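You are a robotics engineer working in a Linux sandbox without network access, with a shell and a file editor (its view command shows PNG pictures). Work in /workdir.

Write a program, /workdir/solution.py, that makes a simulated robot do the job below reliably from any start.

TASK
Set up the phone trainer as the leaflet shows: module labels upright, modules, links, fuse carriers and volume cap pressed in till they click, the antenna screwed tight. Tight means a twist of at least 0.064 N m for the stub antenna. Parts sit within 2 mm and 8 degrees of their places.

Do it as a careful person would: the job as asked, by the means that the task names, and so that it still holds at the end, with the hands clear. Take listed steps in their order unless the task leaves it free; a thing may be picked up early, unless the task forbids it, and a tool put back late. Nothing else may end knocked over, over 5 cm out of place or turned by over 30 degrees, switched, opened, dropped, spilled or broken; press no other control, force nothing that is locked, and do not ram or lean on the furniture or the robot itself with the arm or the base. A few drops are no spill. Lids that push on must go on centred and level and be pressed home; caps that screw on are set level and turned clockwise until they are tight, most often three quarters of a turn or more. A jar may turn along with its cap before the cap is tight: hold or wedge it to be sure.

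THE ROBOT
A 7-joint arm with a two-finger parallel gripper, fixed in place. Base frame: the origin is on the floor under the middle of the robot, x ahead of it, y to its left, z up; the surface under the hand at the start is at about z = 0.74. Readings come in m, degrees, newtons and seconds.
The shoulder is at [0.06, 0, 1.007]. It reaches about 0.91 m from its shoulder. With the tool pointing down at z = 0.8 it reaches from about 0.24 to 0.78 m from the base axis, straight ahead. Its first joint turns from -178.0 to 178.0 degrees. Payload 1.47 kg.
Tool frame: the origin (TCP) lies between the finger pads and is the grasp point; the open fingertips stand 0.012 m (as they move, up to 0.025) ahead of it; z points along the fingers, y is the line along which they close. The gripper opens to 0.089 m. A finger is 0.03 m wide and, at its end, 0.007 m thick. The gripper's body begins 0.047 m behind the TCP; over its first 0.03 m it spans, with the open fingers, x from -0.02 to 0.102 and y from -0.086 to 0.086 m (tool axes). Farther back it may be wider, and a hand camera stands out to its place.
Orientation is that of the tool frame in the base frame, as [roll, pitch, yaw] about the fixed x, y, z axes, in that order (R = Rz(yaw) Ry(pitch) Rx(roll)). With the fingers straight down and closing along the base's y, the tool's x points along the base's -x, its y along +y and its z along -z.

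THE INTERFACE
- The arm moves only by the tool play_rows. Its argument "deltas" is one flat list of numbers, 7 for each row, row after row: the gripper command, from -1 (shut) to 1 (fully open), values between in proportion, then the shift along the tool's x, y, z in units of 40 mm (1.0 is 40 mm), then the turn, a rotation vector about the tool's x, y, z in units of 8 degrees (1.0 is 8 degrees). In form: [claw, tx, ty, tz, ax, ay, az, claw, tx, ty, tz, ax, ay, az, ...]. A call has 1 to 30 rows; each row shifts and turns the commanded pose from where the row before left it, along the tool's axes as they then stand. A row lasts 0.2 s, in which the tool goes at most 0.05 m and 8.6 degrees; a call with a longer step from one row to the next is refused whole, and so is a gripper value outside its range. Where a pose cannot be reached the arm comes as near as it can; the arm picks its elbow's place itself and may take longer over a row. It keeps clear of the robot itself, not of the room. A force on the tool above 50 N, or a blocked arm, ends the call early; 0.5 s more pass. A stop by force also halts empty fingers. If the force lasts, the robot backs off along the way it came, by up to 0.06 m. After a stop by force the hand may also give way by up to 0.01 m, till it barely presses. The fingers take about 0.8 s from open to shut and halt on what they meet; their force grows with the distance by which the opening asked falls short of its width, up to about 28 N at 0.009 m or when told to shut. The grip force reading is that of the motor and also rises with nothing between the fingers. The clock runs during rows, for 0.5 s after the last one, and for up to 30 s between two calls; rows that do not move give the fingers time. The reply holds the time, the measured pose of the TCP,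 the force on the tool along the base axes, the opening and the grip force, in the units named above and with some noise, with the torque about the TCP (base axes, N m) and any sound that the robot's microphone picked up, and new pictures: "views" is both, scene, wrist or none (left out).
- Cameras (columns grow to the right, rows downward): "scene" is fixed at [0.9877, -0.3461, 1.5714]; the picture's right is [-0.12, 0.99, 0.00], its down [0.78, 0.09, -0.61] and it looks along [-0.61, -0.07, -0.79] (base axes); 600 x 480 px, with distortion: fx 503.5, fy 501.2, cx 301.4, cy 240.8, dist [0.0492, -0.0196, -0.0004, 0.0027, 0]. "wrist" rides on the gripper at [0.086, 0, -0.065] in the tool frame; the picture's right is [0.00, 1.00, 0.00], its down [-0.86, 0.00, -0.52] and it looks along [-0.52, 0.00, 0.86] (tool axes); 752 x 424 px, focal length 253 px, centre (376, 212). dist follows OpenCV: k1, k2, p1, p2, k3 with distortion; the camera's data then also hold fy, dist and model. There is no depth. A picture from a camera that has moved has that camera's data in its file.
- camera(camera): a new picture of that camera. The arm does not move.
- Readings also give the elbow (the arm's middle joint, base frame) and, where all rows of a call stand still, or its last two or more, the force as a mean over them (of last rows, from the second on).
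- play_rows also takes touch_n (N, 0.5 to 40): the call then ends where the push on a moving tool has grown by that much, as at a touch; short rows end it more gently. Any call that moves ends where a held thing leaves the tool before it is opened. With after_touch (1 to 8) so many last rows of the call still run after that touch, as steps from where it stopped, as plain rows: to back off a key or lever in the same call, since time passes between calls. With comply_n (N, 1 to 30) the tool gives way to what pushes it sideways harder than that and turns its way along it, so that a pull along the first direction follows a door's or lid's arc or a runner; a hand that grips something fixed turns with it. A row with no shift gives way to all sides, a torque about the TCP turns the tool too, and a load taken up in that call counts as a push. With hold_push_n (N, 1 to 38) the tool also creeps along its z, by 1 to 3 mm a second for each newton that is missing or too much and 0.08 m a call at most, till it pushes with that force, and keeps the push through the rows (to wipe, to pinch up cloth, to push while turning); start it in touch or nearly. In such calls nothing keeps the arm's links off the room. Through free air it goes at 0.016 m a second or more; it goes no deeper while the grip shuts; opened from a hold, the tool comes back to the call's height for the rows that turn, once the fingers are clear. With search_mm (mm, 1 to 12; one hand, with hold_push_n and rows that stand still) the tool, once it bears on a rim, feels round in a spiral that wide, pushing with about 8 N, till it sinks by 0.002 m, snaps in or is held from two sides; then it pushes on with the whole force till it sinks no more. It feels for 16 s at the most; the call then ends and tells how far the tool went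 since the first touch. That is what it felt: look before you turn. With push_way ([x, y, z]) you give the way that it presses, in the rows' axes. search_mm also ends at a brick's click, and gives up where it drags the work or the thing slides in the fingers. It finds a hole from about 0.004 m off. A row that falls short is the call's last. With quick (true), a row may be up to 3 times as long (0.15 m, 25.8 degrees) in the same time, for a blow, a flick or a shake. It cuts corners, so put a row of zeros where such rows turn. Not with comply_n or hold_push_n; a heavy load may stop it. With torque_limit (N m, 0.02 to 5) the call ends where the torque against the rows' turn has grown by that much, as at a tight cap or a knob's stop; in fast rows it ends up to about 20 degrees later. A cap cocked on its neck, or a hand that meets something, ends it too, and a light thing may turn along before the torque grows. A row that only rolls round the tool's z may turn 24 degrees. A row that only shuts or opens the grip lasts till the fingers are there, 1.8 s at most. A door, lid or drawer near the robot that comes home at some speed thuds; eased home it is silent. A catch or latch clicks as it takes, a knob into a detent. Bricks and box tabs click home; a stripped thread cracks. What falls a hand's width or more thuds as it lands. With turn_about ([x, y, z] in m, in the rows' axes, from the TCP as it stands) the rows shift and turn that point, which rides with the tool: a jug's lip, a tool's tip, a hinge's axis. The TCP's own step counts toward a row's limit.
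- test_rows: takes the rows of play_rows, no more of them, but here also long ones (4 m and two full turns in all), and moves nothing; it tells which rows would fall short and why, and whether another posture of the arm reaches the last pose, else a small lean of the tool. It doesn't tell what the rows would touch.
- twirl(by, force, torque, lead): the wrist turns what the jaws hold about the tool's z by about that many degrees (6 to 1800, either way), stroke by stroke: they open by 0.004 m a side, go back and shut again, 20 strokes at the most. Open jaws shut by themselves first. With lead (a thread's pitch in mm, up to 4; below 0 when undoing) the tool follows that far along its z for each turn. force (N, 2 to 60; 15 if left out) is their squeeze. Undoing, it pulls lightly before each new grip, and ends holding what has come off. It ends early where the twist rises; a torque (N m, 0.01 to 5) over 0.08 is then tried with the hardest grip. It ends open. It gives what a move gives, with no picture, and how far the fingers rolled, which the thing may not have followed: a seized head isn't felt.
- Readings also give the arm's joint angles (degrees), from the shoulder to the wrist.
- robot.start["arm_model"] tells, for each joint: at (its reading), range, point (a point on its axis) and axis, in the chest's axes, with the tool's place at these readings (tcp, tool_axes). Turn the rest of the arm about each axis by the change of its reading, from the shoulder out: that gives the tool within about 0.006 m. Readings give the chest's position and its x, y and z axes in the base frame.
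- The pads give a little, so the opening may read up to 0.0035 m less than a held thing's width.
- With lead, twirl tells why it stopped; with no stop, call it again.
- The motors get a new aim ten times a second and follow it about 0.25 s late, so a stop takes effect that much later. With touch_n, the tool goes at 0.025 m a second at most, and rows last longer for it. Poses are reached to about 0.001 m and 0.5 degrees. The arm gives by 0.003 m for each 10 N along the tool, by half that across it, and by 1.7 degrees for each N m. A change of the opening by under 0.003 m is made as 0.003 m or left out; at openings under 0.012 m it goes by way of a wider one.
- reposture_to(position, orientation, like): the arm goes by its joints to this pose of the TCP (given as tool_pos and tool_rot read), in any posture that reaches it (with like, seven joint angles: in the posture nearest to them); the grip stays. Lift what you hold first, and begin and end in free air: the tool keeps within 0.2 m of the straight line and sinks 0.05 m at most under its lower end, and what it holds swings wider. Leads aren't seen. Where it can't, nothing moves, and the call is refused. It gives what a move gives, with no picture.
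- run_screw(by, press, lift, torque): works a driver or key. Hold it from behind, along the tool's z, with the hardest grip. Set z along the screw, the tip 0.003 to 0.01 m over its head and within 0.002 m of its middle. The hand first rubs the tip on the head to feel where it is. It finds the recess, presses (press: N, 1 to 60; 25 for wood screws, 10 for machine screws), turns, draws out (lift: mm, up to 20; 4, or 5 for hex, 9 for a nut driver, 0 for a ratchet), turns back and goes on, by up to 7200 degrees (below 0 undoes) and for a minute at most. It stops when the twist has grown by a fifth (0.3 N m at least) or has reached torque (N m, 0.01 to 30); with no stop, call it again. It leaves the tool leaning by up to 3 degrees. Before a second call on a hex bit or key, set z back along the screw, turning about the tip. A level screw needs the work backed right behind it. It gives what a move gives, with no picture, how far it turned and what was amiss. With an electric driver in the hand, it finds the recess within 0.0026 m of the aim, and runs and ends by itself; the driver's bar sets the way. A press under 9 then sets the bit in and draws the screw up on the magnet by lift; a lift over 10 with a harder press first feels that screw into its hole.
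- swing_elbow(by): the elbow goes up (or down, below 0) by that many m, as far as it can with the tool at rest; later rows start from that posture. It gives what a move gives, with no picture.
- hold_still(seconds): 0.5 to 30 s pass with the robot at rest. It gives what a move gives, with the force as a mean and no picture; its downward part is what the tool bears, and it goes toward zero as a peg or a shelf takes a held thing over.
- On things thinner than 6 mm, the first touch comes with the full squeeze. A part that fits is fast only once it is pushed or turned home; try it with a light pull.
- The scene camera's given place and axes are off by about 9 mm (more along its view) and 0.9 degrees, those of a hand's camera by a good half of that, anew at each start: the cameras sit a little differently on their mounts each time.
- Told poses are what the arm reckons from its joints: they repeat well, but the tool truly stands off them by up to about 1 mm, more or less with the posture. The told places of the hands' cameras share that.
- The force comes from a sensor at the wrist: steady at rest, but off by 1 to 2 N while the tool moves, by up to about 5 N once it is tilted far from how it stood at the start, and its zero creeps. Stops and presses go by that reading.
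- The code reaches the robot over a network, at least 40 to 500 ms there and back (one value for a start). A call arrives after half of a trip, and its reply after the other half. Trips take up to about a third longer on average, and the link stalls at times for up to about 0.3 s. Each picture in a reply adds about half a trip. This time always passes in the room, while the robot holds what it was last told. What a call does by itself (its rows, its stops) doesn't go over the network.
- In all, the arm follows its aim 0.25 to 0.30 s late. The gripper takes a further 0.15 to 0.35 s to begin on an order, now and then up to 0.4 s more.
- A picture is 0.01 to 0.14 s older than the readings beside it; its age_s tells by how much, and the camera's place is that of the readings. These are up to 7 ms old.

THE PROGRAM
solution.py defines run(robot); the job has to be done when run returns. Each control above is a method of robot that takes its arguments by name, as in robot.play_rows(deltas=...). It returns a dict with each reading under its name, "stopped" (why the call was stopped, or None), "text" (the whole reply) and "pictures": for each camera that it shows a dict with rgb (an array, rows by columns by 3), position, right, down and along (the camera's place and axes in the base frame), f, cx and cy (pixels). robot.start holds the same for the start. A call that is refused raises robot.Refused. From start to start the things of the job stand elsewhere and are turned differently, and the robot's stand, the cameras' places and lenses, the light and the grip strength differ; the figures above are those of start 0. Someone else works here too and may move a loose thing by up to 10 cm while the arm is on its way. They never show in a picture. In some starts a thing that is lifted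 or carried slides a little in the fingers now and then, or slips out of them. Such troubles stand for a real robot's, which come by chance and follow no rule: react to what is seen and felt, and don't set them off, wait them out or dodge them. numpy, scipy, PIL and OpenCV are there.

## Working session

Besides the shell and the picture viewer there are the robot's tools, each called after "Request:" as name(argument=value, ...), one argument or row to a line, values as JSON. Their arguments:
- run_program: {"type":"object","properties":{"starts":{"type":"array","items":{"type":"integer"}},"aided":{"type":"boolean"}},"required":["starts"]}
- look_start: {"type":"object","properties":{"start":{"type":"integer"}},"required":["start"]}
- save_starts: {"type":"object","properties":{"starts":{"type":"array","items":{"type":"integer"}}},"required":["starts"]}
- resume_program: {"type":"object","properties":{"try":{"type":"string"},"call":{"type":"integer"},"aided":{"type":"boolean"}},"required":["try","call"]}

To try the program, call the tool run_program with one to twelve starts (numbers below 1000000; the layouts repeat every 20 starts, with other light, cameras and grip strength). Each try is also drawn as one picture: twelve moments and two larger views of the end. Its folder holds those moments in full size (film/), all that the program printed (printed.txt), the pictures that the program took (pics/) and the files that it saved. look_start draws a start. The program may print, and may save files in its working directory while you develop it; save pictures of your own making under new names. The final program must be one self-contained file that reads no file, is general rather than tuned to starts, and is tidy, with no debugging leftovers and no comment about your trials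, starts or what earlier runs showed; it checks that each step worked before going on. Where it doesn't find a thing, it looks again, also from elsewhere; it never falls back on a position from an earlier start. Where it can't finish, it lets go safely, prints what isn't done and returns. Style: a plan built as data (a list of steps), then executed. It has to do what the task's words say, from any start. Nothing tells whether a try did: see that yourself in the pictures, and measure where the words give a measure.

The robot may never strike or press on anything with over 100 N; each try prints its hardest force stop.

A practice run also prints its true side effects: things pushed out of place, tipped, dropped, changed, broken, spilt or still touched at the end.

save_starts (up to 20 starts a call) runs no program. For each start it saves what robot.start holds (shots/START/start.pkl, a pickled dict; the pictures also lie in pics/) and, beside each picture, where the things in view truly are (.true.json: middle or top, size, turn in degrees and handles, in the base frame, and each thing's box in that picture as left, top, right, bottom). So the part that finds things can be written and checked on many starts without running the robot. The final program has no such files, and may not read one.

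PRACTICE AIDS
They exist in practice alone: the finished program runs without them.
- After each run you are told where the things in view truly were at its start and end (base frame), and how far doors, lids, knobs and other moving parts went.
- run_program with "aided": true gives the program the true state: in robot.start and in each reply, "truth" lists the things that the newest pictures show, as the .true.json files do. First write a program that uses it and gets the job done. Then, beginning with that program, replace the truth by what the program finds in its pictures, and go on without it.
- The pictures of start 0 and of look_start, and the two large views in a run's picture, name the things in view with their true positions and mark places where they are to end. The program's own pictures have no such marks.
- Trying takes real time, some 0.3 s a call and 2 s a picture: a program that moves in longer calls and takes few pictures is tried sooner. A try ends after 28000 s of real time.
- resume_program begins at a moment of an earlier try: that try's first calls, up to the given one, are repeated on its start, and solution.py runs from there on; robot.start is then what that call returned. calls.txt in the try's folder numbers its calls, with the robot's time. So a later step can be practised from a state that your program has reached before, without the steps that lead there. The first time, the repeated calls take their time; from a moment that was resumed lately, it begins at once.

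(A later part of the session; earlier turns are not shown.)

```bash
cd /workdir && ls -la . src dev | head -120 && wc -l src/*.py && cat build.sh mkx.sh
```

```text
.:
total 112
drwxr-xr-x  9 agent agent  4096 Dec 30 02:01 .
drwxr-xr-x 22 root  root   4096 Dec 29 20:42 ..
drwxr-xr-x  2 agent agent  4096 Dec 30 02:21 __pycache__
-rwxr-xr-x  1 agent agent   225 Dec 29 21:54 build.sh
drwxr-xr-x  2 agent agent  4096 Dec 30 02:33 dev
-rwxr-xr-x  1 agent agent   166 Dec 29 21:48 mkx.sh
drwxr-xr-x  2 agent agent  4096 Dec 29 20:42 pics
drwxr-xr-x 43 agent agent  4096 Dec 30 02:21 runs
drwxr-xr-x 22 agent agent  4096 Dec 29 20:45 shots
-rw-r--r--  1 agent agent 67695 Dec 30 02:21 solution.py
drwxr-xr-x  2 agent agent  4096 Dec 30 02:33 src
drwxr-xr-x  3 agent agent  4096 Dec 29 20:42 start0

dev:
total 26796
drwxr-xr-x 2 agent agent    4096 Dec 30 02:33 .
drwxr-xr-x 9 agent agent    4096 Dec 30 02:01 ..
-rw-r--r-- 1 agent agent  263442 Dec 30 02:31 a.png
-rw-r--r-- 1 agent agent 1341429 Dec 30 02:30 b.png
-rw-r--r-- 1 agent agent     363 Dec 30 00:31 brief.py
-rw-r--r-- 1 agent agent    1012 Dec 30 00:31 bundle0.py
-rw-r--r-- 1 agent agent     300 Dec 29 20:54 cal3.pkl
-rw-r--r-- 1 agent agent     440 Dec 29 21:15 cal3b.pkl
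-rw-r--r-- 1 agent agent     859 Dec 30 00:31 cmd.py
-rw-r--r-- 1 agent agent    3235 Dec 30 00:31 dims.py
-rw-r--r-- 1 agent agent    2382 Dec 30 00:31 dims2.py
-rw-r--r-- 1 agent agent    2125 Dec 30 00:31 ds.py
-rw-r--r-- 1 agent agent     460 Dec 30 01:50 ends.py
-rw-r--r-- 1 agent agent     489 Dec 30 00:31 hues.py
-rw-r--r-- 1 agent agent    2527 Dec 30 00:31 kin.py
-rw-r--r-- 1 agent agent    2208 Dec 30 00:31 kin2.py
-rw-r--r-- 1 agent agent     777 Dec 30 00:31 leaf.py
-rw-r--r-- 1 agent agent  966972 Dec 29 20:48 leaf0.png
-rw-r--r-- 1 agent agent  987862 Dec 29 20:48 leaf1.png
-rw-r--r-- 1 agent agent  938203 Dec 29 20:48 leaf2.png
-rw-r--r-- 1 agent agent 3665326 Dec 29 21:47 leaf_all.png
-rw-r--r-- 1 agent agent  522971 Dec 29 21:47 leaf_mean.png
-rw-r--r-- 1 agent agent    1549 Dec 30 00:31 lib0.py
-rw-r--r-- 1 agent agent    2762 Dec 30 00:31 lib1.py
-rw-r--r-- 1 agent agent    3418 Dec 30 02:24 load.py
-rw-r--r-- 1 agent agent 2591481 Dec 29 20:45 m_scene0.png
-rw-r--r-- 1 agent agent 2610921 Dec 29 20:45 m_scene12.png
-rw-r--r-- 1 agent agent  868082 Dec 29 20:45 m_scene18.png
-rw-r--r-- 1 agent agent 2617872 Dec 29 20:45 m_scene6.png
-rw-r--r-- 1 agent agent 2978857 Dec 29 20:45 m_wrist0.png
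-rw-r--r-- 1 agent agent 2879120 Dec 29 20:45 m_wrist12.png
-rw-r--r-- 1 agent agent  947266 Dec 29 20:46 m_wrist18.png
-rw-r--r-- 1 agent agent 2976772 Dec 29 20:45 m_wrist6.png
-rw-r--r-- 1 agent agent     554 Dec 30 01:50 summ.py
-rw-r--r-- 1 agent agent     959 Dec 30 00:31 t1.py
-rw-r--r-- 1 agent agent     739 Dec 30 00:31 t10.py
-rw-r--r-- 1 agent agent     747 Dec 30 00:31 t11.py
-rw-r--r-- 1 agent agent     708 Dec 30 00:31 t12.py
-rw-r--r-- 1 agent agent     544 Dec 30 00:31 t13.py
-rw-r--r-- 1 agent agent    1576 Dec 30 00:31 t14.py
-rw-r--r-- 1 agent agent     468 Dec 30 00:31 t15.py
-rw-r--r-- 1 agent agent     571 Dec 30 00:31 t16.py
-rw-r--r-- 1 agent agent    1367 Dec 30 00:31 t17.py
-rw-r--r-- 1 agent agent     808 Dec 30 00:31 t18.py
-rw-r--r-- 1 agent agent     806 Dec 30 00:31 t19.py
-rw-r--r-- 1 agent agent     391 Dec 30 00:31 t2.py
-rw-r--r-- 1 agent agent    1139 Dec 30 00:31 t20.py
-rw-r--r-- 1 agent agent     845 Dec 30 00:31 t21.py
-rw-r--r-- 1 agent agent    1828 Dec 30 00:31 t22.py
-rw-r--r-- 1 agent agent    1107 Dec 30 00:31 t23.py
-rw-r--r-- 1 agent agent     503 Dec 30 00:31 t24.py
-rw-r--r-- 1 agent agent     652 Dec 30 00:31 t25.py
-rw-r--r-- 1 agent agent    1656 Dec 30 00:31 t26.py
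-rw-r--r-- 1 agent agent    1018 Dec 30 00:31 t27.py
-rw-r--r-- 1 agent agent     711 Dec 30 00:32 t28.py
-rw-r--r-- 1 agent agent    1562 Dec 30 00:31 t3.py
-rw-r--r-- 1 agent agent    2007 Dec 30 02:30 t30.py
-rw-r--r-- 1 agent agent    1775 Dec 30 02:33 t31.py
-rw-r--r-- 1 agent agent    1149 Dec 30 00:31 t4.py
-rw-r--r-- 1 agent agent    1075 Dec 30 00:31 t5.py
-rw-r--r-- 1 agent agent     574 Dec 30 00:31 t6.py
-rw-r--r-- 1 agent agent    2486 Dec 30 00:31 t7.py
-rw-r--r-- 1 agent agent    1566 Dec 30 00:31 t8.py
-rw-r--r-- 1 agent agent     935 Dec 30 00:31 t9.py
-rw-r--r-- 1 agent agent     561 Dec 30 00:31 tr.py
-rw-r--r-- 1 agent agent     984 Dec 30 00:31 tri0.py
-rw-r--r-- 1 agent agent     722 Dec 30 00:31 truth.py
-rw-r--r-- 1 agent agent     566 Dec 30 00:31 v1.py
-rw-r--r-- 1 agent agent     869 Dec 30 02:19 v2.py
-rw-r--r-- 1 agent agent     622 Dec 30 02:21 v3.py
-rw-r--r-- 1 agent agent    3450 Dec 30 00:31 vis0.py
-rw-r--r-- 1 agent agent    2428 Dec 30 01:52 x_drop.py
-rw-r--r-- 1 agent agent     798 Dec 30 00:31 x_grid.py
-rw-r--r-- 1 agent agent    1390 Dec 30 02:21 x_lean.py
-rw-r--r-- 1 agent agent    1403 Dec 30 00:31 z1.py
-rw-r--r-- 1 agent agent     305 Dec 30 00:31 z2.py

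src:
total 108
drwxr-xr-x 2 agent agent  4096 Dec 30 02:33 .
drwxr-xr-x 9 agent agent  4096 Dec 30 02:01 ..
-rw-r--r-- 1 agent agent  4407 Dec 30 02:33 a_base.py
-rw-r--r-- 1 agent agent  8621 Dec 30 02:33 b_shapes.py
-rw-r--r-- 1 agent agent 13039 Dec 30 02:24 c_vision.py
-rw-r--r-- 1 agent agent  6349 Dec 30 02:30 d_parts.py
-rw-r--r-- 1 agent agent  7089 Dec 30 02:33 d_tumbled.py
-rw-r--r-- 1 agent agent  4539 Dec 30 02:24 e_chain.py
-rw-r--r-- 1 agent agent  6162 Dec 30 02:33 f_arm.py
-rw-r--r-- 1 agent agent 10475 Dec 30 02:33 g_bench.py
-rw-r--r-- 1 agent agent  6789 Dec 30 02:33 h_hand.py
-rw-r--r-- 1 agent agent  5590 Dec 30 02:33 i_righter.py
-rw-r--r-- 1 agent agent  2713 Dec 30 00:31 z_dev.py
  143 src/a_base.py
  178 src/b_shapes.py
  245 src/c_vision.py
  134 src/d_parts.py
  121 src/d_tumbled.py
   83 src/e_chain.py
  116 src/f_arm.py
  182 src/g_bench.py
  134 src/h_hand.py
  102 src/i_righter.py
   46 src/z_dev.py
 1484 total
#!/bin/bash
# usage: build.sh [run call]
cd /workdir; cat src/[a-z]_*.py > solution.py
if [ -n "$1" ]; then sed -i "s/^RESUME = None/RESUME = ('$1', $2)/" solution.py; fi
python -m py_compile solution.py && wc -l solution.py
#!/bin/bash
cd /workdir; cat src/[a-y]_*.py > solution.py; sed '/^run_plain/,$d' src/z_dev.py >> solution.py; cat $1 >> solution.py; python -m py_compile solution.py
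```

```bash
cd /workdir && cat src/a_base.py src/b_shapes.py
```

```text
"""Sets up the phone trainer as its leaflet shows.

PLAN lists the leaflet's steps. The program finds the panel and the leaflet,
calibrates the hand camera on the panel's sockets, and then takes each step:
it finds the part, grips it, measures it in the fingers, sets it on its place
and presses it till it clicks, or screws it tight.

Poses are 4 x 4 matrices; lengths are in metres. The panel's frame lies in the
middle of its face, x along the rows and y toward the heading. A part's frame
lies in the middle of its body's underside, x along its pins and z up.
"""
import itertools
from collections import namedtuple

import cv2
import numpy as np
from scipy.optimize import least_squares
from scipy.spatial import ConvexHull
from scipy.spatial.transform import Rotation

# ---------------------------------------------------------------- the job

Step = namedtuple("Step", "number kind colour place")

ROWS = (0.062, 0.0, -0.064)
MODULE_COLUMNS = (-0.126, -0.042, 0.042, 0.126)
LINK_COLUMNS = (-0.084, 0.0, 0.084)
FRONT_ROW = {"FUSE 1": -0.126, "KEY": -0.076, "FAULT": -0.026, "FUSE 2": 0.024, "BOOT": 0.074}
VOLUME_SHAFT = (0.130, -0.064)
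ANTENNA_STUD = (0.146, 0.096)

PLAN = [
    Step(2, "module", "orange", (MODULE_COLUMNS[0], ROWS[0])),
    Step(2, "module", "green", (MODULE_COLUMNS[1], ROWS[0])),
    Step(2, "module", "red", (MODULE_COLUMNS[2], ROWS[0])),
    Step(2, "module", "blue", (MODULE_COLUMNS[3], ROWS[0])),
    Step(3, "module", "teal", (MODULE_COLUMNS[0], ROWS[1])),
    Step(3, "module", "yellow", (MODULE_COLUMNS[1], ROWS[1])),
    Step(3, "module", "purple", (MODULE_COLUMNS[2], ROWS[1])),
    Step(3, "module", "white", (MODULE_COLUMNS[3], ROWS[1])),
    *(Step(4, "link", "black", (x, y)) for y in ROWS[:2] for x in LINK_COLUMNS),
    Step(5, "link", "red", (FRONT_ROW["KEY"], ROWS[2])),
    Step(5, "link", "red", (FRONT_ROW["BOOT"], ROWS[2])),
    Step(6, "fuse carrier", "grey", (FRONT_ROW["FUSE 1"], ROWS[2])),
    Step(6, "fuse carrier", "grey", (FRONT_ROW["FUSE 2"], ROWS[2])),
    Step(7, "volume cap", "black", VOLUME_SHAFT),
    Step(7, "antenna", "black", ANTENNA_STUD),
]

PIN_OFFSET = 0.0095
PIN_LENGTH = 0.011
PANEL_FACE = (0.330, 0.226)
PANEL_HEIGHT = 0.029
LEAFLET_FACE = (0.420, 0.301)
LEAFLET_LEAN = 30.5
MAX_OPENING = 0.089
PANEL_TINT = np.array([1.0, 0.99, 0.92])
TINT_GAIN = 4
TABLE_HEIGHT = 0.745
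CLEARANCE = 0.007
LEAST_ROOM, FAIR_ROOM, AMPLE_ROOM = 0.016, 0.022, 0.055
LIGHT_PUSH, GRIP_PUSH, FIRM_PUSH = 9, 17, 40
TIGHT_TWIST, AIMED_TWIST = 0.064, 0.1
EMPTY_WIDTH = 0.006
ATTEMPTS = 6
SOCKETS = np.array([
    (x + side * PIN_OFFSET, y, 0.0)
    for y, columns in zip(ROWS, (MODULE_COLUMNS + LINK_COLUMNS,) * 2 + (FRONT_ROW.values(),))
    for x in columns for side in (-1, 1)])

UP = np.array([0.0, 0.0, 1.0])


class Trouble(Exception):
    """Something did not go as planned; the step may be tried again."""


# ---------------------------------------------------------------- poses

def pose_of(rotation=np.eye(3), position=(0, 0, 0)):
    pose = np.eye(4)
    pose[:3, :3], pose[:3, 3] = rotation, position
    return pose


def shift(x, y, z):
    return pose_of(position=(x, y, z))


def turn(axis, degrees):
    return pose_of(Rotation.from_euler(axis, degrees, degrees=True).as_matrix())


def motion(six):
    """The pose for a shift and a rotation vector."""
    return pose_of(cv2.Rodrigues(np.asarray(six[3:6], float))[0], six[:3])


def six_of(pose):
    return np.r_[pose[:3, 3], Rotation.from_matrix(pose[:3, :3]).as_rotvec()]


def inverse(pose):
    return pose_of(pose[:3, :3].T, -pose[:3, :3].T @ pose[:3, 3])


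def apply(pose, points):
    return np.asarray(points) @ pose[:3, :3].T + pose[:3, 3]


def raised(pose, height):
    return shift(0, 0, height) @ pose


def level(position, yaw):
    return shift(*position) @ turn("z", yaw)


def yaw_of(pose):
    return np.degrees(np.arctan2(pose[1, 0], pose[0, 0]))


def tilt_of(pose):
    return np.degrees(np.arccos(np.clip(pose[2, 2], -1, 1)))


def distance(a, b):
    return np.linalg.norm(a[:3, 3] - b[:3, 3])


def angle(a, b):
    return np.degrees(np.linalg.norm(six_of(inverse(a) @ b)[3:]))


def between(a, b, share):
    rotation = a[:3, :3] @ motion(six_of(inverse(a) @ b) * share)[:3, :3]
    return pose_of(rotation, a[:3, 3] + share * (b[:3, 3] - a[:3, 3]))


def unit(vectors):
    return vectors / np.maximum(np.linalg.norm(vectors, axis=-1, keepdims=True), 1e-12)


# ---------------------------------------------------------------- shapes

def outline(length, width, radius, z, x=0.0, y=0.0, spacing=0.0015):
    """Points round a rounded rectangle, counter-clockwise."""
    points = []
    half = np.array([length / 2 - radius, width / 2 - radius])
    corners = half * [(1, 1), (-1, 1), (-1, -1), (1, -1), (1, 1)]
    for k in range(4):
        arc = (k + np.linspace(0, 1, 9 if half.max() < 1e-6 else 3)) * np.pi / 2
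        rim = radius * np.c_[np.cos(arc), np.sin(arc)]
        points.extend(corners[k] + rim[:-1])
        count = int(np.ceil(np.linalg.norm(corners[k + 1] - corners[k]) / spacing - 1e-6))
        points.extend(np.linspace(corners[k], corners[k + 1], count, endpoint=False) + rim[-1])
    points = np.array(points) + (x, y)
    return np.c_[points, np.full(len(points), z)]


def circle(radius, z, x=0.0):
    return outline(2 * radius, 2 * radius, radius, z, x)


def polygon(corners, sign):
    """Straight edges (start, end, sign) through corners, counter-clockwise; the sign is as for a Shape's marks."""
    return [(start, end, sign) for start, end in zip(corners, np.roll(corners, -1, 0))]


def sides(length, width, sign, y=0.0):
    return polygon(np.array([(1, 1), (-1, 1), (-1, -1), (1, -1)]) * (length / 2, width / 2) + (0, y), sign)


def octagon(radius, sign):
    angles = np.radians(np.arange(0, 360, 45))
    return polygon(1.07 * radius * np.c_[np.cos(angles), np.sin(angles)], sign)


class Hull:
    """A convex body, as the planes that bound it."""

    def __init__(self, points):
        self.points = np.asarray(points, float)
        self.planes = np.unique(ConvexHull(self.points).equations.round(6), axis=0)

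    def gap(self, points):
        """About how far points lie outside; below 0 they are inside."""
        return (points @ self.planes[:, :3].T + self.planes[:, 3]).max(-1)

    def hides(self, points, eye):
        """Whether the body stands between each point and the eye."""
        outside = points @ self.planes[:, :3].T + self.planes[:, 3] + 0.0002
        rate = (eye - points) @ self.planes[:, :3].T
        crossing = -outside / np.where(np.abs(rate) < 1e-12, 1e-12, rate)
        enters = np.where(rate < 0, crossing, 0.0).max(1)
        leaves = np.where(rate >= 0, crossing, 1.0).min(1)
        return np.maximum(enters, 0) < leaves


def box(xs, ys, zs):
    return Hull(list(itertools.product(xs, ys, zs)))


class Shape:
    """A thing as upright solids (lower rim, upper rim), marks on its top and pins below.

    A mark is an outline, how high it stands on that, and a sign: 1 where it is
    brighter than what lies round it, -1 where it is darker.
    """

    def __init__(self, solids, marks=(), pins=()):
        self.solids, self.marks, self.pins = solids, marks, pins
        self.hulls = [Hull(np.vstack(rims)) for rims in solids]
        self.points = np.vstack([np.zeros((0, 3)), *itertools.chain(*solids, *pins)])

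    def edges(self, eye):
        """Points on the edges seen from an eye, with their tangents, their signs and a number for each side."""
        found = []

        def add(points, tangents, sign=0):
            side = 4 * len(found) + np.round(np.arctan2(tangents[:, 1], tangents[:, 0]) / (np.pi / 2)) % 4
            found.append(np.c_[points, tangents, np.full(len(points), sign), side])

        def add_ring(ring, seen, sign=0):
            following = np.roll(ring, -1, 0)
            add((ring + following)[seen] / 2, unit(following - ring)[seen], sign)

        for number, (lower, upper) in enumerate([*self.solids, *self.pins]):
            outward = np.cross(np.roll(lower, -1, 0) - lower, upper - lower)
            facing = np.sum(outward * (eye - lower), 1) > 0
            if number < len(self.solids):
                add_ring(upper, facing | (eye[2] > upper[0, 2]))
                add_ring(lower, facing | (eye[2] < lower[0, 2]))
            for k in np.flatnonzero(facing != np.roll(facing, 1)):
                count = max(int(np.linalg.norm(upper[k] - lower[k]) / 0.002), 1)
                add(np.linspace(lower[k], upper[k], count + 2)[1:-1], np.tile(unit(upper[k] - lower[k]), (count, 1)))
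        for ring, height, sign in self.marks:
            facing = np.sum(np.cross(np.roll(ring, -1, 0) - ring, UP) * (eye - ring), 1) > 0
            if eye[2] > ring[0, 2]:
                add_ring(ring, facing, sign)
                add_ring(ring + height * UP, ~facing, sign)
        found = np.vstack(found) if found else np.zeros((0, 8))
        for hull in self.hulls:
            found = found[~hull.hides(found[:, :3], eye)]
        return found[:, :3], found[:, 3:6], found[:, 6], found[:, 7].astype(int)


def prism(length, width, radius, top):
    return outline(length, width, radius, 0.0), outline(length, width, radius, top)


# top: the height of its top face; foot: how far it reaches below its underside;
# lead: how far it still has to go down when it first meets its place;
# seat: how high its underside ends over the panel; sides: its sizes along x and y;
# depth: how far the fingers may reach below its top; repeat: the turn after
# which it looks the same, 0 if it is round; tilts: the angles at which it lies
# when it has tipped over; pattern: the edges on its top.
Kind = namedtuple("Kind", "shape top foot lead seat sides depth repeat tilts pattern")

PLUG = prism(0.027, 0.012, 0.0025, 0.021)
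KINDS = {
    "module": Kind(
        Shape([prism(0.036, 0.036, 0.003, 0.023)], [(outline(0.016, 0.013, 0.0002, 0.023, y=0.006), 0.001, -1)]),
        0.023, PIN_LENGTH, PIN_LENGTH, 0.0, (0.036, 0.036), 0.019, 360, (33, 90),
        sides(0.036, 0.036, 0) + sides(0.016, 0.013, -1, y=0.006)),
    "link": Kind(
        Shape([PLUG], [(outline(0.019, 0.0022, 0.0002, 0.021), 0.0007, 1)]),
        0.021, PIN_LENGTH, PIN_LENGTH, 0.0, (0.027, 0.012), 0.016, 180, (90,),
        sides(0.027, 0.012, 0) + sides(0.022, 0.003, 1)[::2]),
    "fuse carrier": Kind(
        Shape([PLUG]), 0.021, PIN_LENGTH, PIN_LENGTH, 0.0, (0.027, 0.012), 0.016, 180, (90,), sides(0.027, 0.012, 0)),
    "volume cap": Kind(
        Shape([(circle(0.011, 0.0), circle(0.0106, 0.0133))], [(circle(0.0083, 0.0135), 0.0003, 1)]),
        0.0137, 0.0, 0.01, 0.001, (0.022, 0.022), 0.010, 0, (91.5,), octagon(0.0083, 1) + octagon(0.011, 0)),
    "antenna": Kind(
        Shape([(circle(0.0081, 0.0), circle(0.0078, 0.0098)), (circle(0.007, 0.0098), circle(0.0042, 0.0505))]),
        0.0505, 0.0, 0.0044, 0.0026, (0.0115, 0.0115), 0.0205, 0, (94.5,), None),
}

PINS = [(circle(0.0016, -PIN_LENGTH, x), circle(0.0021, 0.0, x)) for x in (-PIN_OFFSET, PIN_OFFSET)]
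WHOLE_SHAPES = {kind: Shape(model.shape.solids, model.shape.marks, PINS if model.foot else ())
                for kind, model in KINDS.items()}
PANEL = Shape([], [(outline(*PANEL_FACE, 0.001, 0.0, spacing=0.005), 0.0, 1)])
LEAFLET = Shape([], [(outline(*LEAFLET_FACE, 0.001, 0.0, spacing=0.01), 0.0, 1)])
PANEL_BODY = box((-0.168, 0.168), (-0.116, 0.116), (-PANEL_HEIGHT, 0))
LEAFLET_BODY = box((-0.21, 0.21), (-0.15, 0.15), (-0.002, 0))
PANEL_RIM = np.vstack([outline(0.336, 0.232, 0.003, 0.0, spacing=0.004),
                       *(circle(0.004, 0.009) + (*place, 0) for place in (VOLUME_SHAFT, ANTENNA_STUD))])
NEST_BODIES = {kind: Hull(np.vstack(prism(0.031, min(model.sides[1], 0.03), 0.001, 0.0105)) - model.foot * UP)
               for kind, model in KINDS.items() if model.foot}


def fingertip(opening):
    """How far the fingertips stand ahead of the TCP."""
    return 0.025 - 0.013 * (opening / MAX_OPENING) ** 2.4


def finger_boxes(opening):
    """The fingers as boxes (xs, ys, zs) in the tool's frame, from their tips to their roots."""
    half, tip = opening / 2, fingertip(opening)
    return np.array([((-0.015, 0.015), sorted((side * half, side * (half + thick))), (tip - back, tip - front))
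                     for thick, front, back in ((0.009, 0.0, 0.02), (0.016, 0.02, 0.045), (0.04, 0.045, 0.075))
                     for side in (-1, 1)])


def hand_boxes(opening):
    """The fingers, the wrist, the gripper's body and its camera."""
    return np.array([*finger_boxes(opening), ((-0.05, 0.05), (-0.05, 0.05), (-0.2, -0.09)),
                     ((-0.02, 0.076), (-0.086, 0.086), (-0.09, -0.047)),
                     ((0.076, 0.102), (-0.086, 0.086), (-0.09, -0.07))])


def corners_of(boxes):
    return np.array([corner for limits in boxes for corner in itertools.product(*limits)])


def box_gap(points, limits):
    """How far the nearest of some points is from a box."""
    return np.linalg.norm(points - np.clip(points, limits[:, 0], limits[:, 1]), axis=1).min()
```

```bash
cd /workdir && cat src/c_vision.py src/d_parts.py src/d_tumbled.py
```

```text
# ---------------------------------------------------------------- pictures

NO_SOCKETS = (np.zeros((0, 3)), np.zeros((0, 2)))


class View:
    """A picture with its camera's pose; mount corrects the pose as told, white is the panel's colour."""

    def __init__(self, picture, mount=np.eye(4), white=np.full(3, 200.0)):
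        axes = np.c_[picture["right"], picture["down"], picture["along"]]
        self.told = pose_of(Rotation.from_matrix(axes).as_matrix(), picture["position"])
        self.pose = self.told @ mount
        self.focal = np.array([picture["f"], picture.get("fy", picture["f"])])
        self.centre = np.array([picture["cx"], picture["cy"]]) - 0.5
        rgb = np.ascontiguousarray(picture["rgb"])
        if picture.get("dist") is not None:
            matrix = np.diag([*self.focal, 1.0])
            matrix[:2, 2] = self.centre
            rgb = cv2.undistort(rgb, matrix, np.asarray(picture["dist"], float))
        self.rgb = cv2.GaussianBlur(rgb.astype(np.float32), (0, 0), 0.6)
        self.white, self.blockers = white, []

    @property
    def eye(self):
        return self.pose[:3, 3]

    def project(self, points, pose=None):
        local = apply(inverse(self.pose if pose is None else pose), points)
        return self.centre + self.focal * local[..., :2] / np.maximum(local[..., 2:], 1e-3)

    def on_plane(self, pixels, z):
        """Where the rays through pixels meet a level plane."""
        flat = (np.asarray(pixels, float) - self.centre) / self.focal
        rays = np.concatenate([flat, np.ones_like(flat[..., :1])], -1) @ self.pose[:3, :3].T
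        return self.eye + rays * (z - self.eye[2]) / np.minimum(rays[..., 2:], -1e-3)

    def holds(self, pixels, border=2):
        size = np.array(self.rgb.shape[1::-1])
        return np.all((pixels >= border) & (pixels <= size - 1 - border), -1)

    def sees(self, points):
        """Whether points lie in the picture and behind none of the known things."""
        seen = self.holds(self.project(points))
        for hull, pose in self.blockers:
            local = inverse(pose)
            seen &= ~hull.hides(apply(local, points), apply(local, self.eye))
        return seen

    def colours(self, pixels):
        pixels = np.asarray(pixels, np.float32)
        grid = pixels if pixels.ndim == 3 else pixels[None]
        values = cv2.remap(self.rgb, grid[..., 0], grid[..., 1], cv2.INTER_LINEAR,
                           borderMode=cv2.BORDER_REPLICATE)
        return values if pixels.ndim == 3 else values[0]

    def tones(self, points):
        """The colours of those of the points that are in sight, as shares of white."""
        points = points[self.sees(points)]
        return self.colours(self.project(points)) / self.white if len(points) else points

    def plan_view(self, frame, xs, ys):
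        """The picture laid onto a frame's plane, and where it has content."""
        pixels = self.project(apply(frame, np.dstack([*np.meshgrid(xs, ys), np.zeros((len(ys), len(xs)))])))
        return self.colours(pixels), self.holds(pixels)


def peak_offset(before, at, after):
    return 0.5 * (before - after) / np.minimum(before - 2 * at + after, -1e-9)


# A shape's edge points, the pixels at which a view shows them, the edges' normals
# there, how clear they are, and shares that give each side of the shape the same say.
Match = namedtuple("Match", "view points pixels normals weights shares")


def match_edges(view, shape, pose, reach):
    """Looks across each of a shape's edges for the picture's edge; None if hardly an edge is in sight."""
    edges = shape.edges(apply(inverse(pose), view.eye))
    seen = view.sees(apply(pose, edges[0]))
    if seen.sum() < 6:
        return None
    points, tangents, signs, numbers = (values[seen] for values in edges)
    pixels = view.project(apply(pose, points))
    along = unit(view.project(apply(pose, points + 0.0005 * tangents)) - pixels)
    normals = np.c_[along[:, 1], -along[:, 0]]
    steps = np.arange(-reach - 1.5, reach + 1.6, 0.5)
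    across = pixels[:, None] + steps[:, None] * normals[:, None]
    profile = sum(view.colours(across + side * along[:, None]) for side in (-1, 0, 1)) / 3
    change = (profile[:, 4:] - profile[:, :-4]) / (profile[:, 4:] + profile[:, :-4] + 80).mean(2, keepdims=True)
    tint = np.minimum(TINT_GAIN * change.std(2), 0.08)
    strength = np.where(signs[:, None] == 0, np.sqrt((change ** 2).mean(2) + tint ** 2), signs[:, None] * change.mean(2))
    steps = steps[3:-3]
    inner = strength[:, 1:-1]
    peaks = (inner >= strength[:, :-2]) & (inner > strength[:, 2:])
    merit = peaks * np.sqrt(np.maximum(inner, 0)) * np.exp(-0.5 * (steps / reach) ** 2)
    best, rows = merit.argmax(1), np.arange(len(points))
    around = [strength[rows, best + k] for k in range(3)]
    offsets = steps[best] + 0.5 * np.clip(peak_offset(*around), -1, 1)
    weights = np.clip((around[1] - 0.012) / 0.05, 0, 1) * peaks[rows, best]
    shares = 1 / np.maximum(np.bincount(numbers)[numbers], 5)
    return Match(view, points, pixels + offsets[:, None] * normals, normals, weights, shares)


def fit_shape(views, shape, pose, spread, reaches=(5, 3, 2, 1.5, 1.5), frame=None, anchors=NO_SOCKETS):
    """Moves a shape's pose till its edges lie on those in some pictures.

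    spread tells how far it may be off: three shifts and three turns (degrees)
    along the axes of frame. anchors are points of the shape with the pixels at
    which the first view saw them. Gives the pose and the share of its edges that fit.
    """
    pivot = pose_of((pose if frame is None else frame)[:3, :3], pose[:3, 3])
    rest = inverse(pivot) @ pose
    scale = np.r_[spread[:3], np.radians(spread[3:])]
    state, support, count = np.zeros(6), 0.0, 2 * len(anchors[0])
    fixed = Match(views[0], *(np.repeat(values, 2, 0) for values in anchors), np.tile(np.eye(2), (count // 2, 1)),
                  np.full(count, 8.0), np.zeros(count))

    def placed(values):
        return pivot @ motion(values * scale) @ rest

    def misses(values):
        pose = placed(values)
        return np.concatenate([np.sum((match.view.project(apply(pose, match.points)) - match.pixels) * match.normals, 1)
                               for match in matches])

    for reach in reaches:
        matches = [fixed, *filter(None, (match_edges(view, shape, placed(state), reach) for view in views))]
        weights = np.concatenate([match.weights for match in matches])
        shares = np.concatenate([match.shares for match in matches])
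        miss = misses(state)
        slopes = np.stack([(misses(state + 0.01 * step) - miss) / 0.01 for step in np.eye(6)], 1)
        change = np.zeros(6)
        for width in (0.6 * reach, 0.35 * reach, 0.3 * reach):
            trust = weights / (1 + ((miss + slopes @ change) / width) ** 2) ** 2
            change = np.linalg.solve(slopes.T @ (trust[:, None] * slopes) + np.eye(6),
                                     -slopes.T @ (trust * miss) - state)
        state += change
        fits = np.minimum(1.5 * weights, 1) / (1 + (miss + slopes @ change) ** 4)
        support = np.average(fits, weights=shares) if shares.any() else 0.0
    return placed(state), support


def best_fit(view, shape, poses, spread, frame=None):
    """The best of the fits that begin at several poses."""
    return max((fit_shape([view], shape, pose, spread, (3.5, 2, 1.5), frame) for pose in poses), key=lambda fit: fit[1])


def edge_field(rgb):
    """A picture's slopes of brightness, and the tensor (xx, xy, yy) that tells which way its edges face."""
    gy, gx = np.gradient(cv2.GaussianBlur(np.log(rgb + 40), (0, 0), 0.8), axis=(0, 1))
    pale = gx[..., :2].mean(2), gy[..., :2].mean(2)
    gx, gy = (slope + (TINT_GAIN - 1) * (slope - slope.mean(2, keepdims=True)) for slope in (gx, gy))
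    energy = (gx ** 2 + gy ** 2).mean(2) + 0.02 ** 2
    return pale, [(a * b).mean(2) / energy for a, b in ((gx, gx), (gx, gy), (gy, gy))]


def scan(view, frame, spans, cell, pattern, yaws):
    """Slides and turns a pattern of straight edges over a frame's plane.

    Gives the places where all of the edges show, as (merit, pose), best first.
    """
    margin = int(max(np.hypot(*end) for edge in pattern for end in edge[:2]) / cell) + 2
    columns, rows = (int(span / cell) for span in spans)
    rgb, inside = view.plan_view(frame, *(np.arange(-n - margin, n + margin + 1) * cell for n in (columns, rows)))
    (pale_x, pale_y), (xx, xy, yy) = edge_field(rgb)
    merits = []
    for yaw in yaws:
        rotation, total = turn("z", yaw)[:2, :2], 0.0
        for start, end, sign in pattern:
            ny, nx = (float(value) for value in rotation @ unit(end - start) * (1, -1))
            if sign:
                rise = np.maximum(sign * (nx * pale_x + ny * pale_y), 0)
                response = rise ** 2 / (pale_x ** 2 + pale_y ** 2 + 0.02 ** 2)
            else:
                response = nx * nx * xx + 2 * nx * ny * xy + ny * ny * yy
            response = np.where(inside, response, np.float32(0.3))
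            count = int(np.clip(np.linalg.norm(end - start) / cell / 2, 2, 12))
            spots = np.round(np.linspace(start, end, count + 2)[1:-1] @ rotation.T / cell).astype(int) + margin
            seen = sum(response[y:y + 2 * rows + 1, x:x + 2 * columns + 1] for x, y in spots) / count
            total = total + np.log(0.1 + 0.9 * seen)
        merits.append(np.exp(total / len(pattern)))
    best, turned = np.max(merits, 0), np.argmax(merits, 0)
    peaks = np.argwhere((best == cv2.dilate(best, np.ones((margin, margin)))) & (best > 0.45))
    return sorted(((best[y, x], frame @ level(((x - columns) * cell, (y - rows) * cell, 0), yaws[turned[y, x]]))
                   for y, x in peaks), key=lambda found: -found[0])


# ---------------------------------------------------------------- the panel

def find_panel(view, around, span, heights):
    """The panel's pose in a picture, but for a half turn, or None."""
    found = [place for height in heights for place in
             scan(view, shift(*around[:2], height), (span, span), 0.004, sides(*PANEL_FACE, 1), range(0, 180, 3))]
    merit, pose = max(found, key=lambda place: place[0], default=(0, None))
    if merit < 0.6:
        return None
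    pose, support = fit_shape([view], PANEL, pose, (0.01, 0.01, 0.005, 0.3, 0.3, 3), (6, 4, 2, 1.5))
    return level(pose[:3, 3], yaw_of(pose)) if support > 0.5 else None


def find_sockets(view, panel, reach):
    """The free sockets that show: their points and pixels. Together they may lie up to reach off their places."""
    cell, half, near = 0.0004, 15, 8
    slack = int(reach / cell) + near
    radius = np.hypot(*np.meshgrid(*[np.arange(-half, half + 1) * cell] * 2))
    pattern = cv2.GaussianBlur(np.digitize(radius, (0.0024, 0.0043)).astype(np.float32) ** 0.75, (0, 0), 1.2)
    steps = np.arange(-half - slack, half + slack + 1) * cell
    sockets, merits = SOCKETS[view.sees(apply(panel, SOCKETS))], []
    votes = np.zeros((2 * slack + 1,) * 2)
    for socket in sockets:
        rgb, inside = view.plan_view(panel @ shift(*socket), steps, steps)
        whole = cv2.erode(inside.astype(np.uint8), np.ones_like(pattern, np.uint8))[half:-half, half:-half]
        merits.append(cv2.matchTemplate(rgb.mean(2), pattern, cv2.TM_CCOEFF_NORMED) * whole)
        votes += cv2.GaussianBlur(np.maximum(merits[-1] - 0.8, 0), (0, 0), 4)
    votes = votes[near:-near, near:-near]
    top, left = np.unravel_index(votes.argmax(), votes.shape)
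    points, pixels = [], []
    for socket, merit in zip(sockets, merits):
        merit = merit[top:top + 2 * near + 1, left:left + 2 * near + 1]
        row, column = np.unravel_index(merit.argmax(), merit.shape)
        if 0 < row < 2 * near and 0 < column < 2 * near and merit[row, column] > 0.87 and merit.all():
            dx = left + column - slack + peak_offset(*merit[row, column - 1:column + 2])
            dy = top + row - slack + peak_offset(*merit[row - 1:row + 2, column])
            points.append(socket)
            pixels.append(view.project(apply(panel, socket + (dx * cell, dy * cell, 0))))
    return np.reshape(points, (-1, 3)), np.reshape(pixels, (-1, 2))


def calibrate(views, sightings, panel):
    """The hand camera's true place on its mount and the panel's pose, from sockets seen in several views."""
    def unpack(values):
        return motion(values[:6]), level(panel[:3, 3] + values[6:9], yaw_of(panel) + np.degrees(values[9]))

    def misses(values):
        mount, place = unpack(values)
        slack = values[10:].reshape(-1, 6)
        seen = [view.project(apply(place, points), view.told @ mount @ motion(off)) - pixels
                for view, (points, pixels), off in zip(views, sightings, slack)]
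        return np.r_[np.vstack(seen).ravel() / 0.15, values[:3] / 0.005,
                     (slack / np.repeat([0.0003, 0.001], 3)).ravel()]

    result = least_squares(misses, np.zeros(10 + 6 * len(views)), loss="soft_l1", x_scale=0.001)
    return (*unpack(result.x), np.median(np.abs(result.fun)) * 0.15)


def find_leaflet(view, panel):
    """The pose of the leaflet's face, which leans back behind the panel, or None."""
    found = []
    for away in np.arange(0.1, 0.27, 0.008):
        for yaw in range(-12, 13, 3):
            foot = panel @ level((0, away, -PANEL_HEIGHT), yaw)
            face = foot @ turn("x", 90 - LEAFLET_LEAN) @ shift(0, LEAFLET_FACE[1] / 2, 0)
            found += scan(view, face, (0.12, 0), 0.004, sides(*LEAFLET_FACE, 1), [0])
    if not found:
        return None
    face = max(found, key=lambda place: place[0])[1]
    face, support = fit_shape([view], LEAFLET, face, (0.01, 0.01, 0.001, 0.5, 0.2, 2), (4, 3, 2), frame=panel)
    return face if support > 0.4 else None


# ---------------------------------------------------------------- the parts

HUES = {"red": 357, "orange": 20, "yellow": 46, "green": 148, "teal": 182, "blue": 217, "purple": 260}


class Part:
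    """A part with its pose, how well that fitted the picture, and whether it leans on something."""

    def __init__(self, kind, colour, pose, support=1.0, propped=False):
        self.kind, self.colour, self.pose, self.support = kind, colour, pose, support
        self.propped, self.seen_close = propped, False

    @property
    def trust(self):
        """Which of two sightings to believe: a close one first, and a marked part before the plain fuse carrier."""
        return self.support + self.seen_close - 0.15 * (self.colour == "grey")

    @property
    def plausible(self):
        return self.support > (0.62 if self.model.repeat else 0.5)

    @property
    def model(self):
        return KINDS[self.kind]

    @property
    def middle(self):
        return apply(self.pose, self.model.top / 2 * UP)

    @property
    def points(self):
        return apply(self.pose, WHOLE_SHAPES[self.kind].points)

    def blockers(self):
        return [(hull, self.pose) for hull in self.model.shape.hulls]


def colour_of(view, model, pose):
    """The name of a part's colour; None if it is only a shade of what lies round it."""
    lower, upper = model.shape.solids[-1]
    outward = unit(np.cross(np.roll(lower, -1, 0) - lower, upper - lower))
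    facing = np.sum(outward * unit(apply(inverse(pose), view.eye) - lower), 1) > 0.25
    walls = view.tones(apply(pose, np.vstack([(lower + share * (upper - lower))[facing] for share in (0.3, 0.5, 0.7)])))
    top = view.tones(apply(pose, upper * (0.78, 0.78, 1)))
    around = view.colours(view.project(apply(pose, circle(0.032, -model.foot)))) / view.white
    if len(top) < 10:
        return None
    light = np.percentile(around.mean(1), 70)
    medians = np.float32([[np.median(tones, 0) for tones in (top, around)]])
    (hue, tint, bright), (_, backdrop, _) = cv2.cvtColor(medians, cv2.COLOR_RGB2HSV)[0]
    if tint > 0.28 and tint * bright > 0.15 * light:
        return min(HUES, key=lambda name: abs((HUES[name] - hue + 180) % 360 - 180))
    if model is KINDS["module"]:
        return "white" if bright > 0.8 * light else None
    shade = np.median(walls) if len(walls) >= 12 else bright / 2
    if not model.repeat or shade * bright < 0.24 * light ** 2:
        return "black"
    return "grey" if tint < np.clip(backdrop - 0.03, 0.05, 0.11) else None


def brass_spots(view, frame, spans):
    """Places in a plane where a patch of brass about as big as the antenna's nut shows."""
    cell = 0.001
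    xs, ys = (np.arange(-span, span, cell) for span in spans)
    rgb, inside = view.plan_view(frame, xs, ys)
    hue, saturation, value = cv2.split(cv2.cvtColor(np.float32(rgb / view.white), cv2.COLOR_RGB2HSV))
    brass = inside & (hue > 28) & (hue < 70) & (saturation > 0.3) & (saturation * value > 0.08)
    joined = cv2.morphologyEx(brass.astype(np.uint8), cv2.MORPH_CLOSE, np.ones((9, 9)))
    stats = cv2.connectedComponentsWithStats(joined)[2][1:]
    return [frame @ shift(xs[0] + (x + width / 2) * cell, ys[0] + (y + height / 2) * cell, 0)
            for x, y, width, height, area in stats if area > 15 and 10 < max(width, height) < 32]


def stands_dark(view, pose):
    """Whether the picture is dark all along the antenna's rod."""
    rod = view.tones(apply(pose, np.linspace(0.018, 0.046, 8)[:, None] * UP))
    return len(rod) > 4 and np.median(rod) < 0.3


def fit_standing(view, model, pose):
    starts = [pose @ shift(x, 0, 0) for x in ((0, -0.002, 0.002, -0.004, 0.004) if model.repeat == 180 else (0,))]
    return best_fit(view, model.shape, starts, (0.003, 0.003, 0.0004, 0.7, 0.7, 4 if model.repeat else 0.01))


def settle(view, kind, pose):
    """A standing part, fitted to the picture from a near pose; None if it is not there."""
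    model = KINDS[kind]
    pose, support = fit_standing(view, model, pose)
    colour = colour_of(view, model, pose) if support > 0.4 else None
    if colour is None or kind == "antenna" and not stands_dark(view, pose):
        return None
    if model.repeat == 180 and (kind == "link") == (colour == "grey"):
        kind = "fuse carrier" if colour == "grey" else "link"
        pose, support = fit_shape([view], KINDS[kind].shape, pose, (0.001, 0.001, 0.0004, 0.7, 0.7, 2), (1.5, 1.5))
    return Part(kind, colour if model.repeat else "black", pose, support)


def find_parts(view, ground, spans, kinds=KINDS):
    """The parts that stand on a frame's plane, within spans of its origin."""
    parts, known = [], list(view.blockers)
    for kind in kinds:
        model = KINDS[kind]
        if model.pattern is None:
            groups = [[raised(spot @ shift(x, y, 0), -0.005) for x in (-0.005, 0, 0.005) for y in (-0.005, 0, 0.005)]
                      for spot in brass_spots(view, raised(ground, 0.005), spans)]
        else:
            yaws = range(-model.repeat // 2, model.repeat // 2, 6) if model.repeat else [0]
            found = scan(view, raised(ground, model.foot + model.top), spans, 0.001, model.pattern, yaws)
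            groups = [[raised(top, -model.top)] for merit, top in found if merit > 0.68]
        for group in groups:
            fits = [settle(view, kind, pose) for pose in group if view.sees(apply(pose, [model.top * UP]))[0]]
            fits = [part for part in fits if part]
            if fits:
                parts.append(max(fits, key=lambda part: part.support))
                view.blockers = view.blockers + parts[-1].blockers()
    view.blockers = known
    return parts


# ---------------------------------------------------------------- parts that have fallen

def contrast(colours, others):
    change = np.log((colours + 5) / (others + 5))
    return np.hypot(change.mean(-1), TINT_GAIN * change.std(-1))


def colour_map(view, colour):
    """How much each pixel looks like a patch of a colour that belongs to none of the known things."""
    levels = np.clip(view.rgb * 160 / view.white, 0, 255).astype(np.uint8)
    near, wide = (cv2.medianBlur(levels, size).astype(np.float32) for size in (7, 91))
    hue, tint, bright = cv2.split(cv2.cvtColor(near, cv2.COLOR_RGB2HSV))
    light = wide.mean(2)
    if colour in HUES:
        fitting = (np.abs((hue - HUES[colour] + 180) % 360 - 180) < 20) & (tint > 0.28)
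    elif colour == "black":
        fitting = (bright < 0.55 * light) & (tint < 0.3)
    else:
        fitting = (bright > (0.42 if colour == "grey" else 0.6) * light) & (tint < 0.16)
    likeness = np.float32(fitting * np.tanh(contrast(near, wide) / 0.3))
    for hull, pose in view.blockers:
        if hull is not PANEL_BODY:
            rim = cv2.convexHull(np.int32(np.clip(view.project(apply(pose, hull.points)), -9999, 9999)))
            cv2.fillConvexPoly(likeness, rim, 0)
            cv2.polylines(likeness, [rim], True, 0, 5)
    return likeness


def patches(view, colour, size):
    """The patches of a colour, about size pixels wide, that have a sharp border all round, as (merit, pixel)."""
    likeness = colour_map(view, colour)
    merit = cv2.GaussianBlur(likeness, (0, 0), size / 4) - 0.7 * cv2.GaussianBlur(likeness, (0, 0), size)
    peaks = np.argwhere((merit == cv2.dilate(merit, np.ones((int(size),) * 2))) & (merit > 0.1))
    spokes, found = np.arange(1.1 * size)[:, None, None] * circle(1.0, 0.0)[:, :2], []
    for y, x in peaks:
        rays = view.colours(spokes + (x, y))
        inside = np.median(rays[:int(0.2 * size)], (0, 1))
        border = np.minimum(contrast(rays[3:], rays[:-3]).max(0), 1.5 * contrast(inside, np.median(rays[-7:], 0)))
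        found.append((merit[y, x] * np.tanh(np.percentile(border, 20) / 0.25), np.array([x, y])))
    return [patch for patch in found if patch[0] > 0.08]


def ground_under(point, panel):
    """The point of the panel's face or of the mat that lies under a point."""
    on_panel = np.all(np.abs(apply(inverse(panel), point)[:2]) < np.array(PANEL_FACE) / 2)
    return np.r_[point[:2], panel[2, 3] - (0 if on_panel else PANEL_HEIGHT)]


def rests_of(kind):
    """The turns at which a part can rest on a level top, from upright to upside down."""
    tipped = [turn("x", tilt) @ turn("z", roll)
              for tilt in KINDS[kind].tilts for roll in range(0, 360, 90 if tilt > 45 else 180)]
    return [np.eye(4), *tipped, turn("x", 180)]


def rested(kind, rotation, place):
    """The pose of a part that is turned so and rests on a place, under its middle."""
    part = Part(kind, None, rotation)
    return shift(*(place - (*part.middle[:2], part.points[:, 2].min()))) @ rotation


class Search:
    """Rates poses of a part by the edges and the colour that several views show there."""

    STEPS = np.arange(-0.009, 0.0091, 0.003)

    def __init__(self, views, kind, colour):
        self.views, self.shape = views, WHOLE_SHAPES[kind]
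        self.fields = [cv2.GaussianBlur(np.dstack(edge_field(view.rgb)[1]), (0, 0), 1.5) for view in views]
        self.likenesses = [colour_map(view, colour) for view in views]
        self.inner = 0.75 * self.shape.hulls[-1].points[::9] + 0.125 * KINDS[kind].top * UP

    @staticmethod
    def sampled(image, view, points, offsets):
        """An image's values at some points, for each of some small shifts."""
        middle = points.mean(0)
        pixels = view.project(points) + (view.project(middle + offsets) - view.project(middle))[:, None]
        return cv2.remap(image, np.float32(pixels), None, cv2.INTER_LINEAR)

    def middle(self, line):
        """The point near a line of sight at which the views agree on the colour."""
        points = line[:, None] + [(x, y, 0) for x in self.STEPS for y in self.STEPS]
        merit = sum(cv2.remap(cv2.GaussianBlur(likeness, (0, 0), 10), np.float32(view.project(points)), None, cv2.INTER_LINEAR)
                    for view, likeness in zip(self.views, self.likenesses))
        return points.reshape(-1, 3)[merit.argmax()]

    def rated(self, pose, offsets):
        """The merit of the best of some shifts of a pose, and the shifted pose."""
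        merit = np.zeros(len(offsets))
        for view, field, likeness in zip(self.views, self.fields, self.likenesses):
            points, tangents = (values[::2] for values in self.shape.edges(apply(inverse(pose), view.eye))[:2])
            ny, nx = unit(view.project(apply(pose, points + 0.0005 * tangents)) - view.project(apply(pose, points))).T
            across = self.sampled(field, view, apply(pose, points), offsets) * np.c_[nx * nx, -2 * nx * ny, ny * ny]
            merit += across.sum(2).mean(1) + 0.3 * self.sampled(likeness, view, apply(pose, self.inner), offsets).mean(1)
        return merit.max(), shift(*offsets[merit.argmax()]) @ pose

    def best(self, poses, heights, spread):
        """The best fits, as (pose, support), that begin near some of many poses."""
        offsets = np.array(list(itertools.product(self.STEPS, self.STEPS, heights)))
        starts = sorted((self.rated(pose, offsets) for pose in poses), key=lambda start: -start[0])
        return [fit_shape(self.views, self.shape, pose, spread, (4, 3, 2, 1.5), np.eye(4)) for _, pose in starts[:14]]


def fit_fallen(views, kind, colour, line, panel, bodies):
    """The part that lies on a line of sight, clear of the known bodies, at rest or propped on something; or None."""
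    model, search = KINDS[kind], Search(views, kind, colour)
    middle = search.middle(np.array([point for point in line if point[2] > ground_under(point, panel)[2] + 0.004]))
    yaws = [turn("z", yaw) for yaw in range(0, 360, 15)]
    resting = [rested(kind, yaw @ rest, ground_under(middle, panel)) for rest in rests_of(kind) for yaw in yaws]
    askew = [shift(*middle) @ yaw @ turn("x", tilt) @ turn("z", roll) @ shift(0, 0, -model.top / 2) for yaw in yaws
             for tilt in range(0, 181, 30) for roll in range(0, model.repeat if model.repeat and tilt % 180 else 1, 45)]
    parts = [Part(kind, colour, *fit) for fit in search.best(resting, (0,), (0.004, 0.004, 0.0005, 0.3, 0.3, 10))]
    parts += [Part(kind, colour, *fit, propped=True)
              for fit in search.best(askew, (-0.006, 0, 0.006), (0.004, 0.004, 0.004, 10, 10, 10))]
    note("fallen", *(max(p.support for p in parts if p.propped == k) for k in (0, 1)), apply(inverse(panel), middle) * 1e3)
    parts = [part for part in parts if part.support > 0.55 + 0.08 * part.propped
             and all(hull.gap(apply(inverse(pose) @ part.pose, search.inner)).min() > -0.001 for hull, pose in bodies)
             and sum(view.sees(part.middle[None])[0] for view in views) > 1]
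    return max(parts, key=lambda part: part.support - 0.08 * part.propped, default=None)
```

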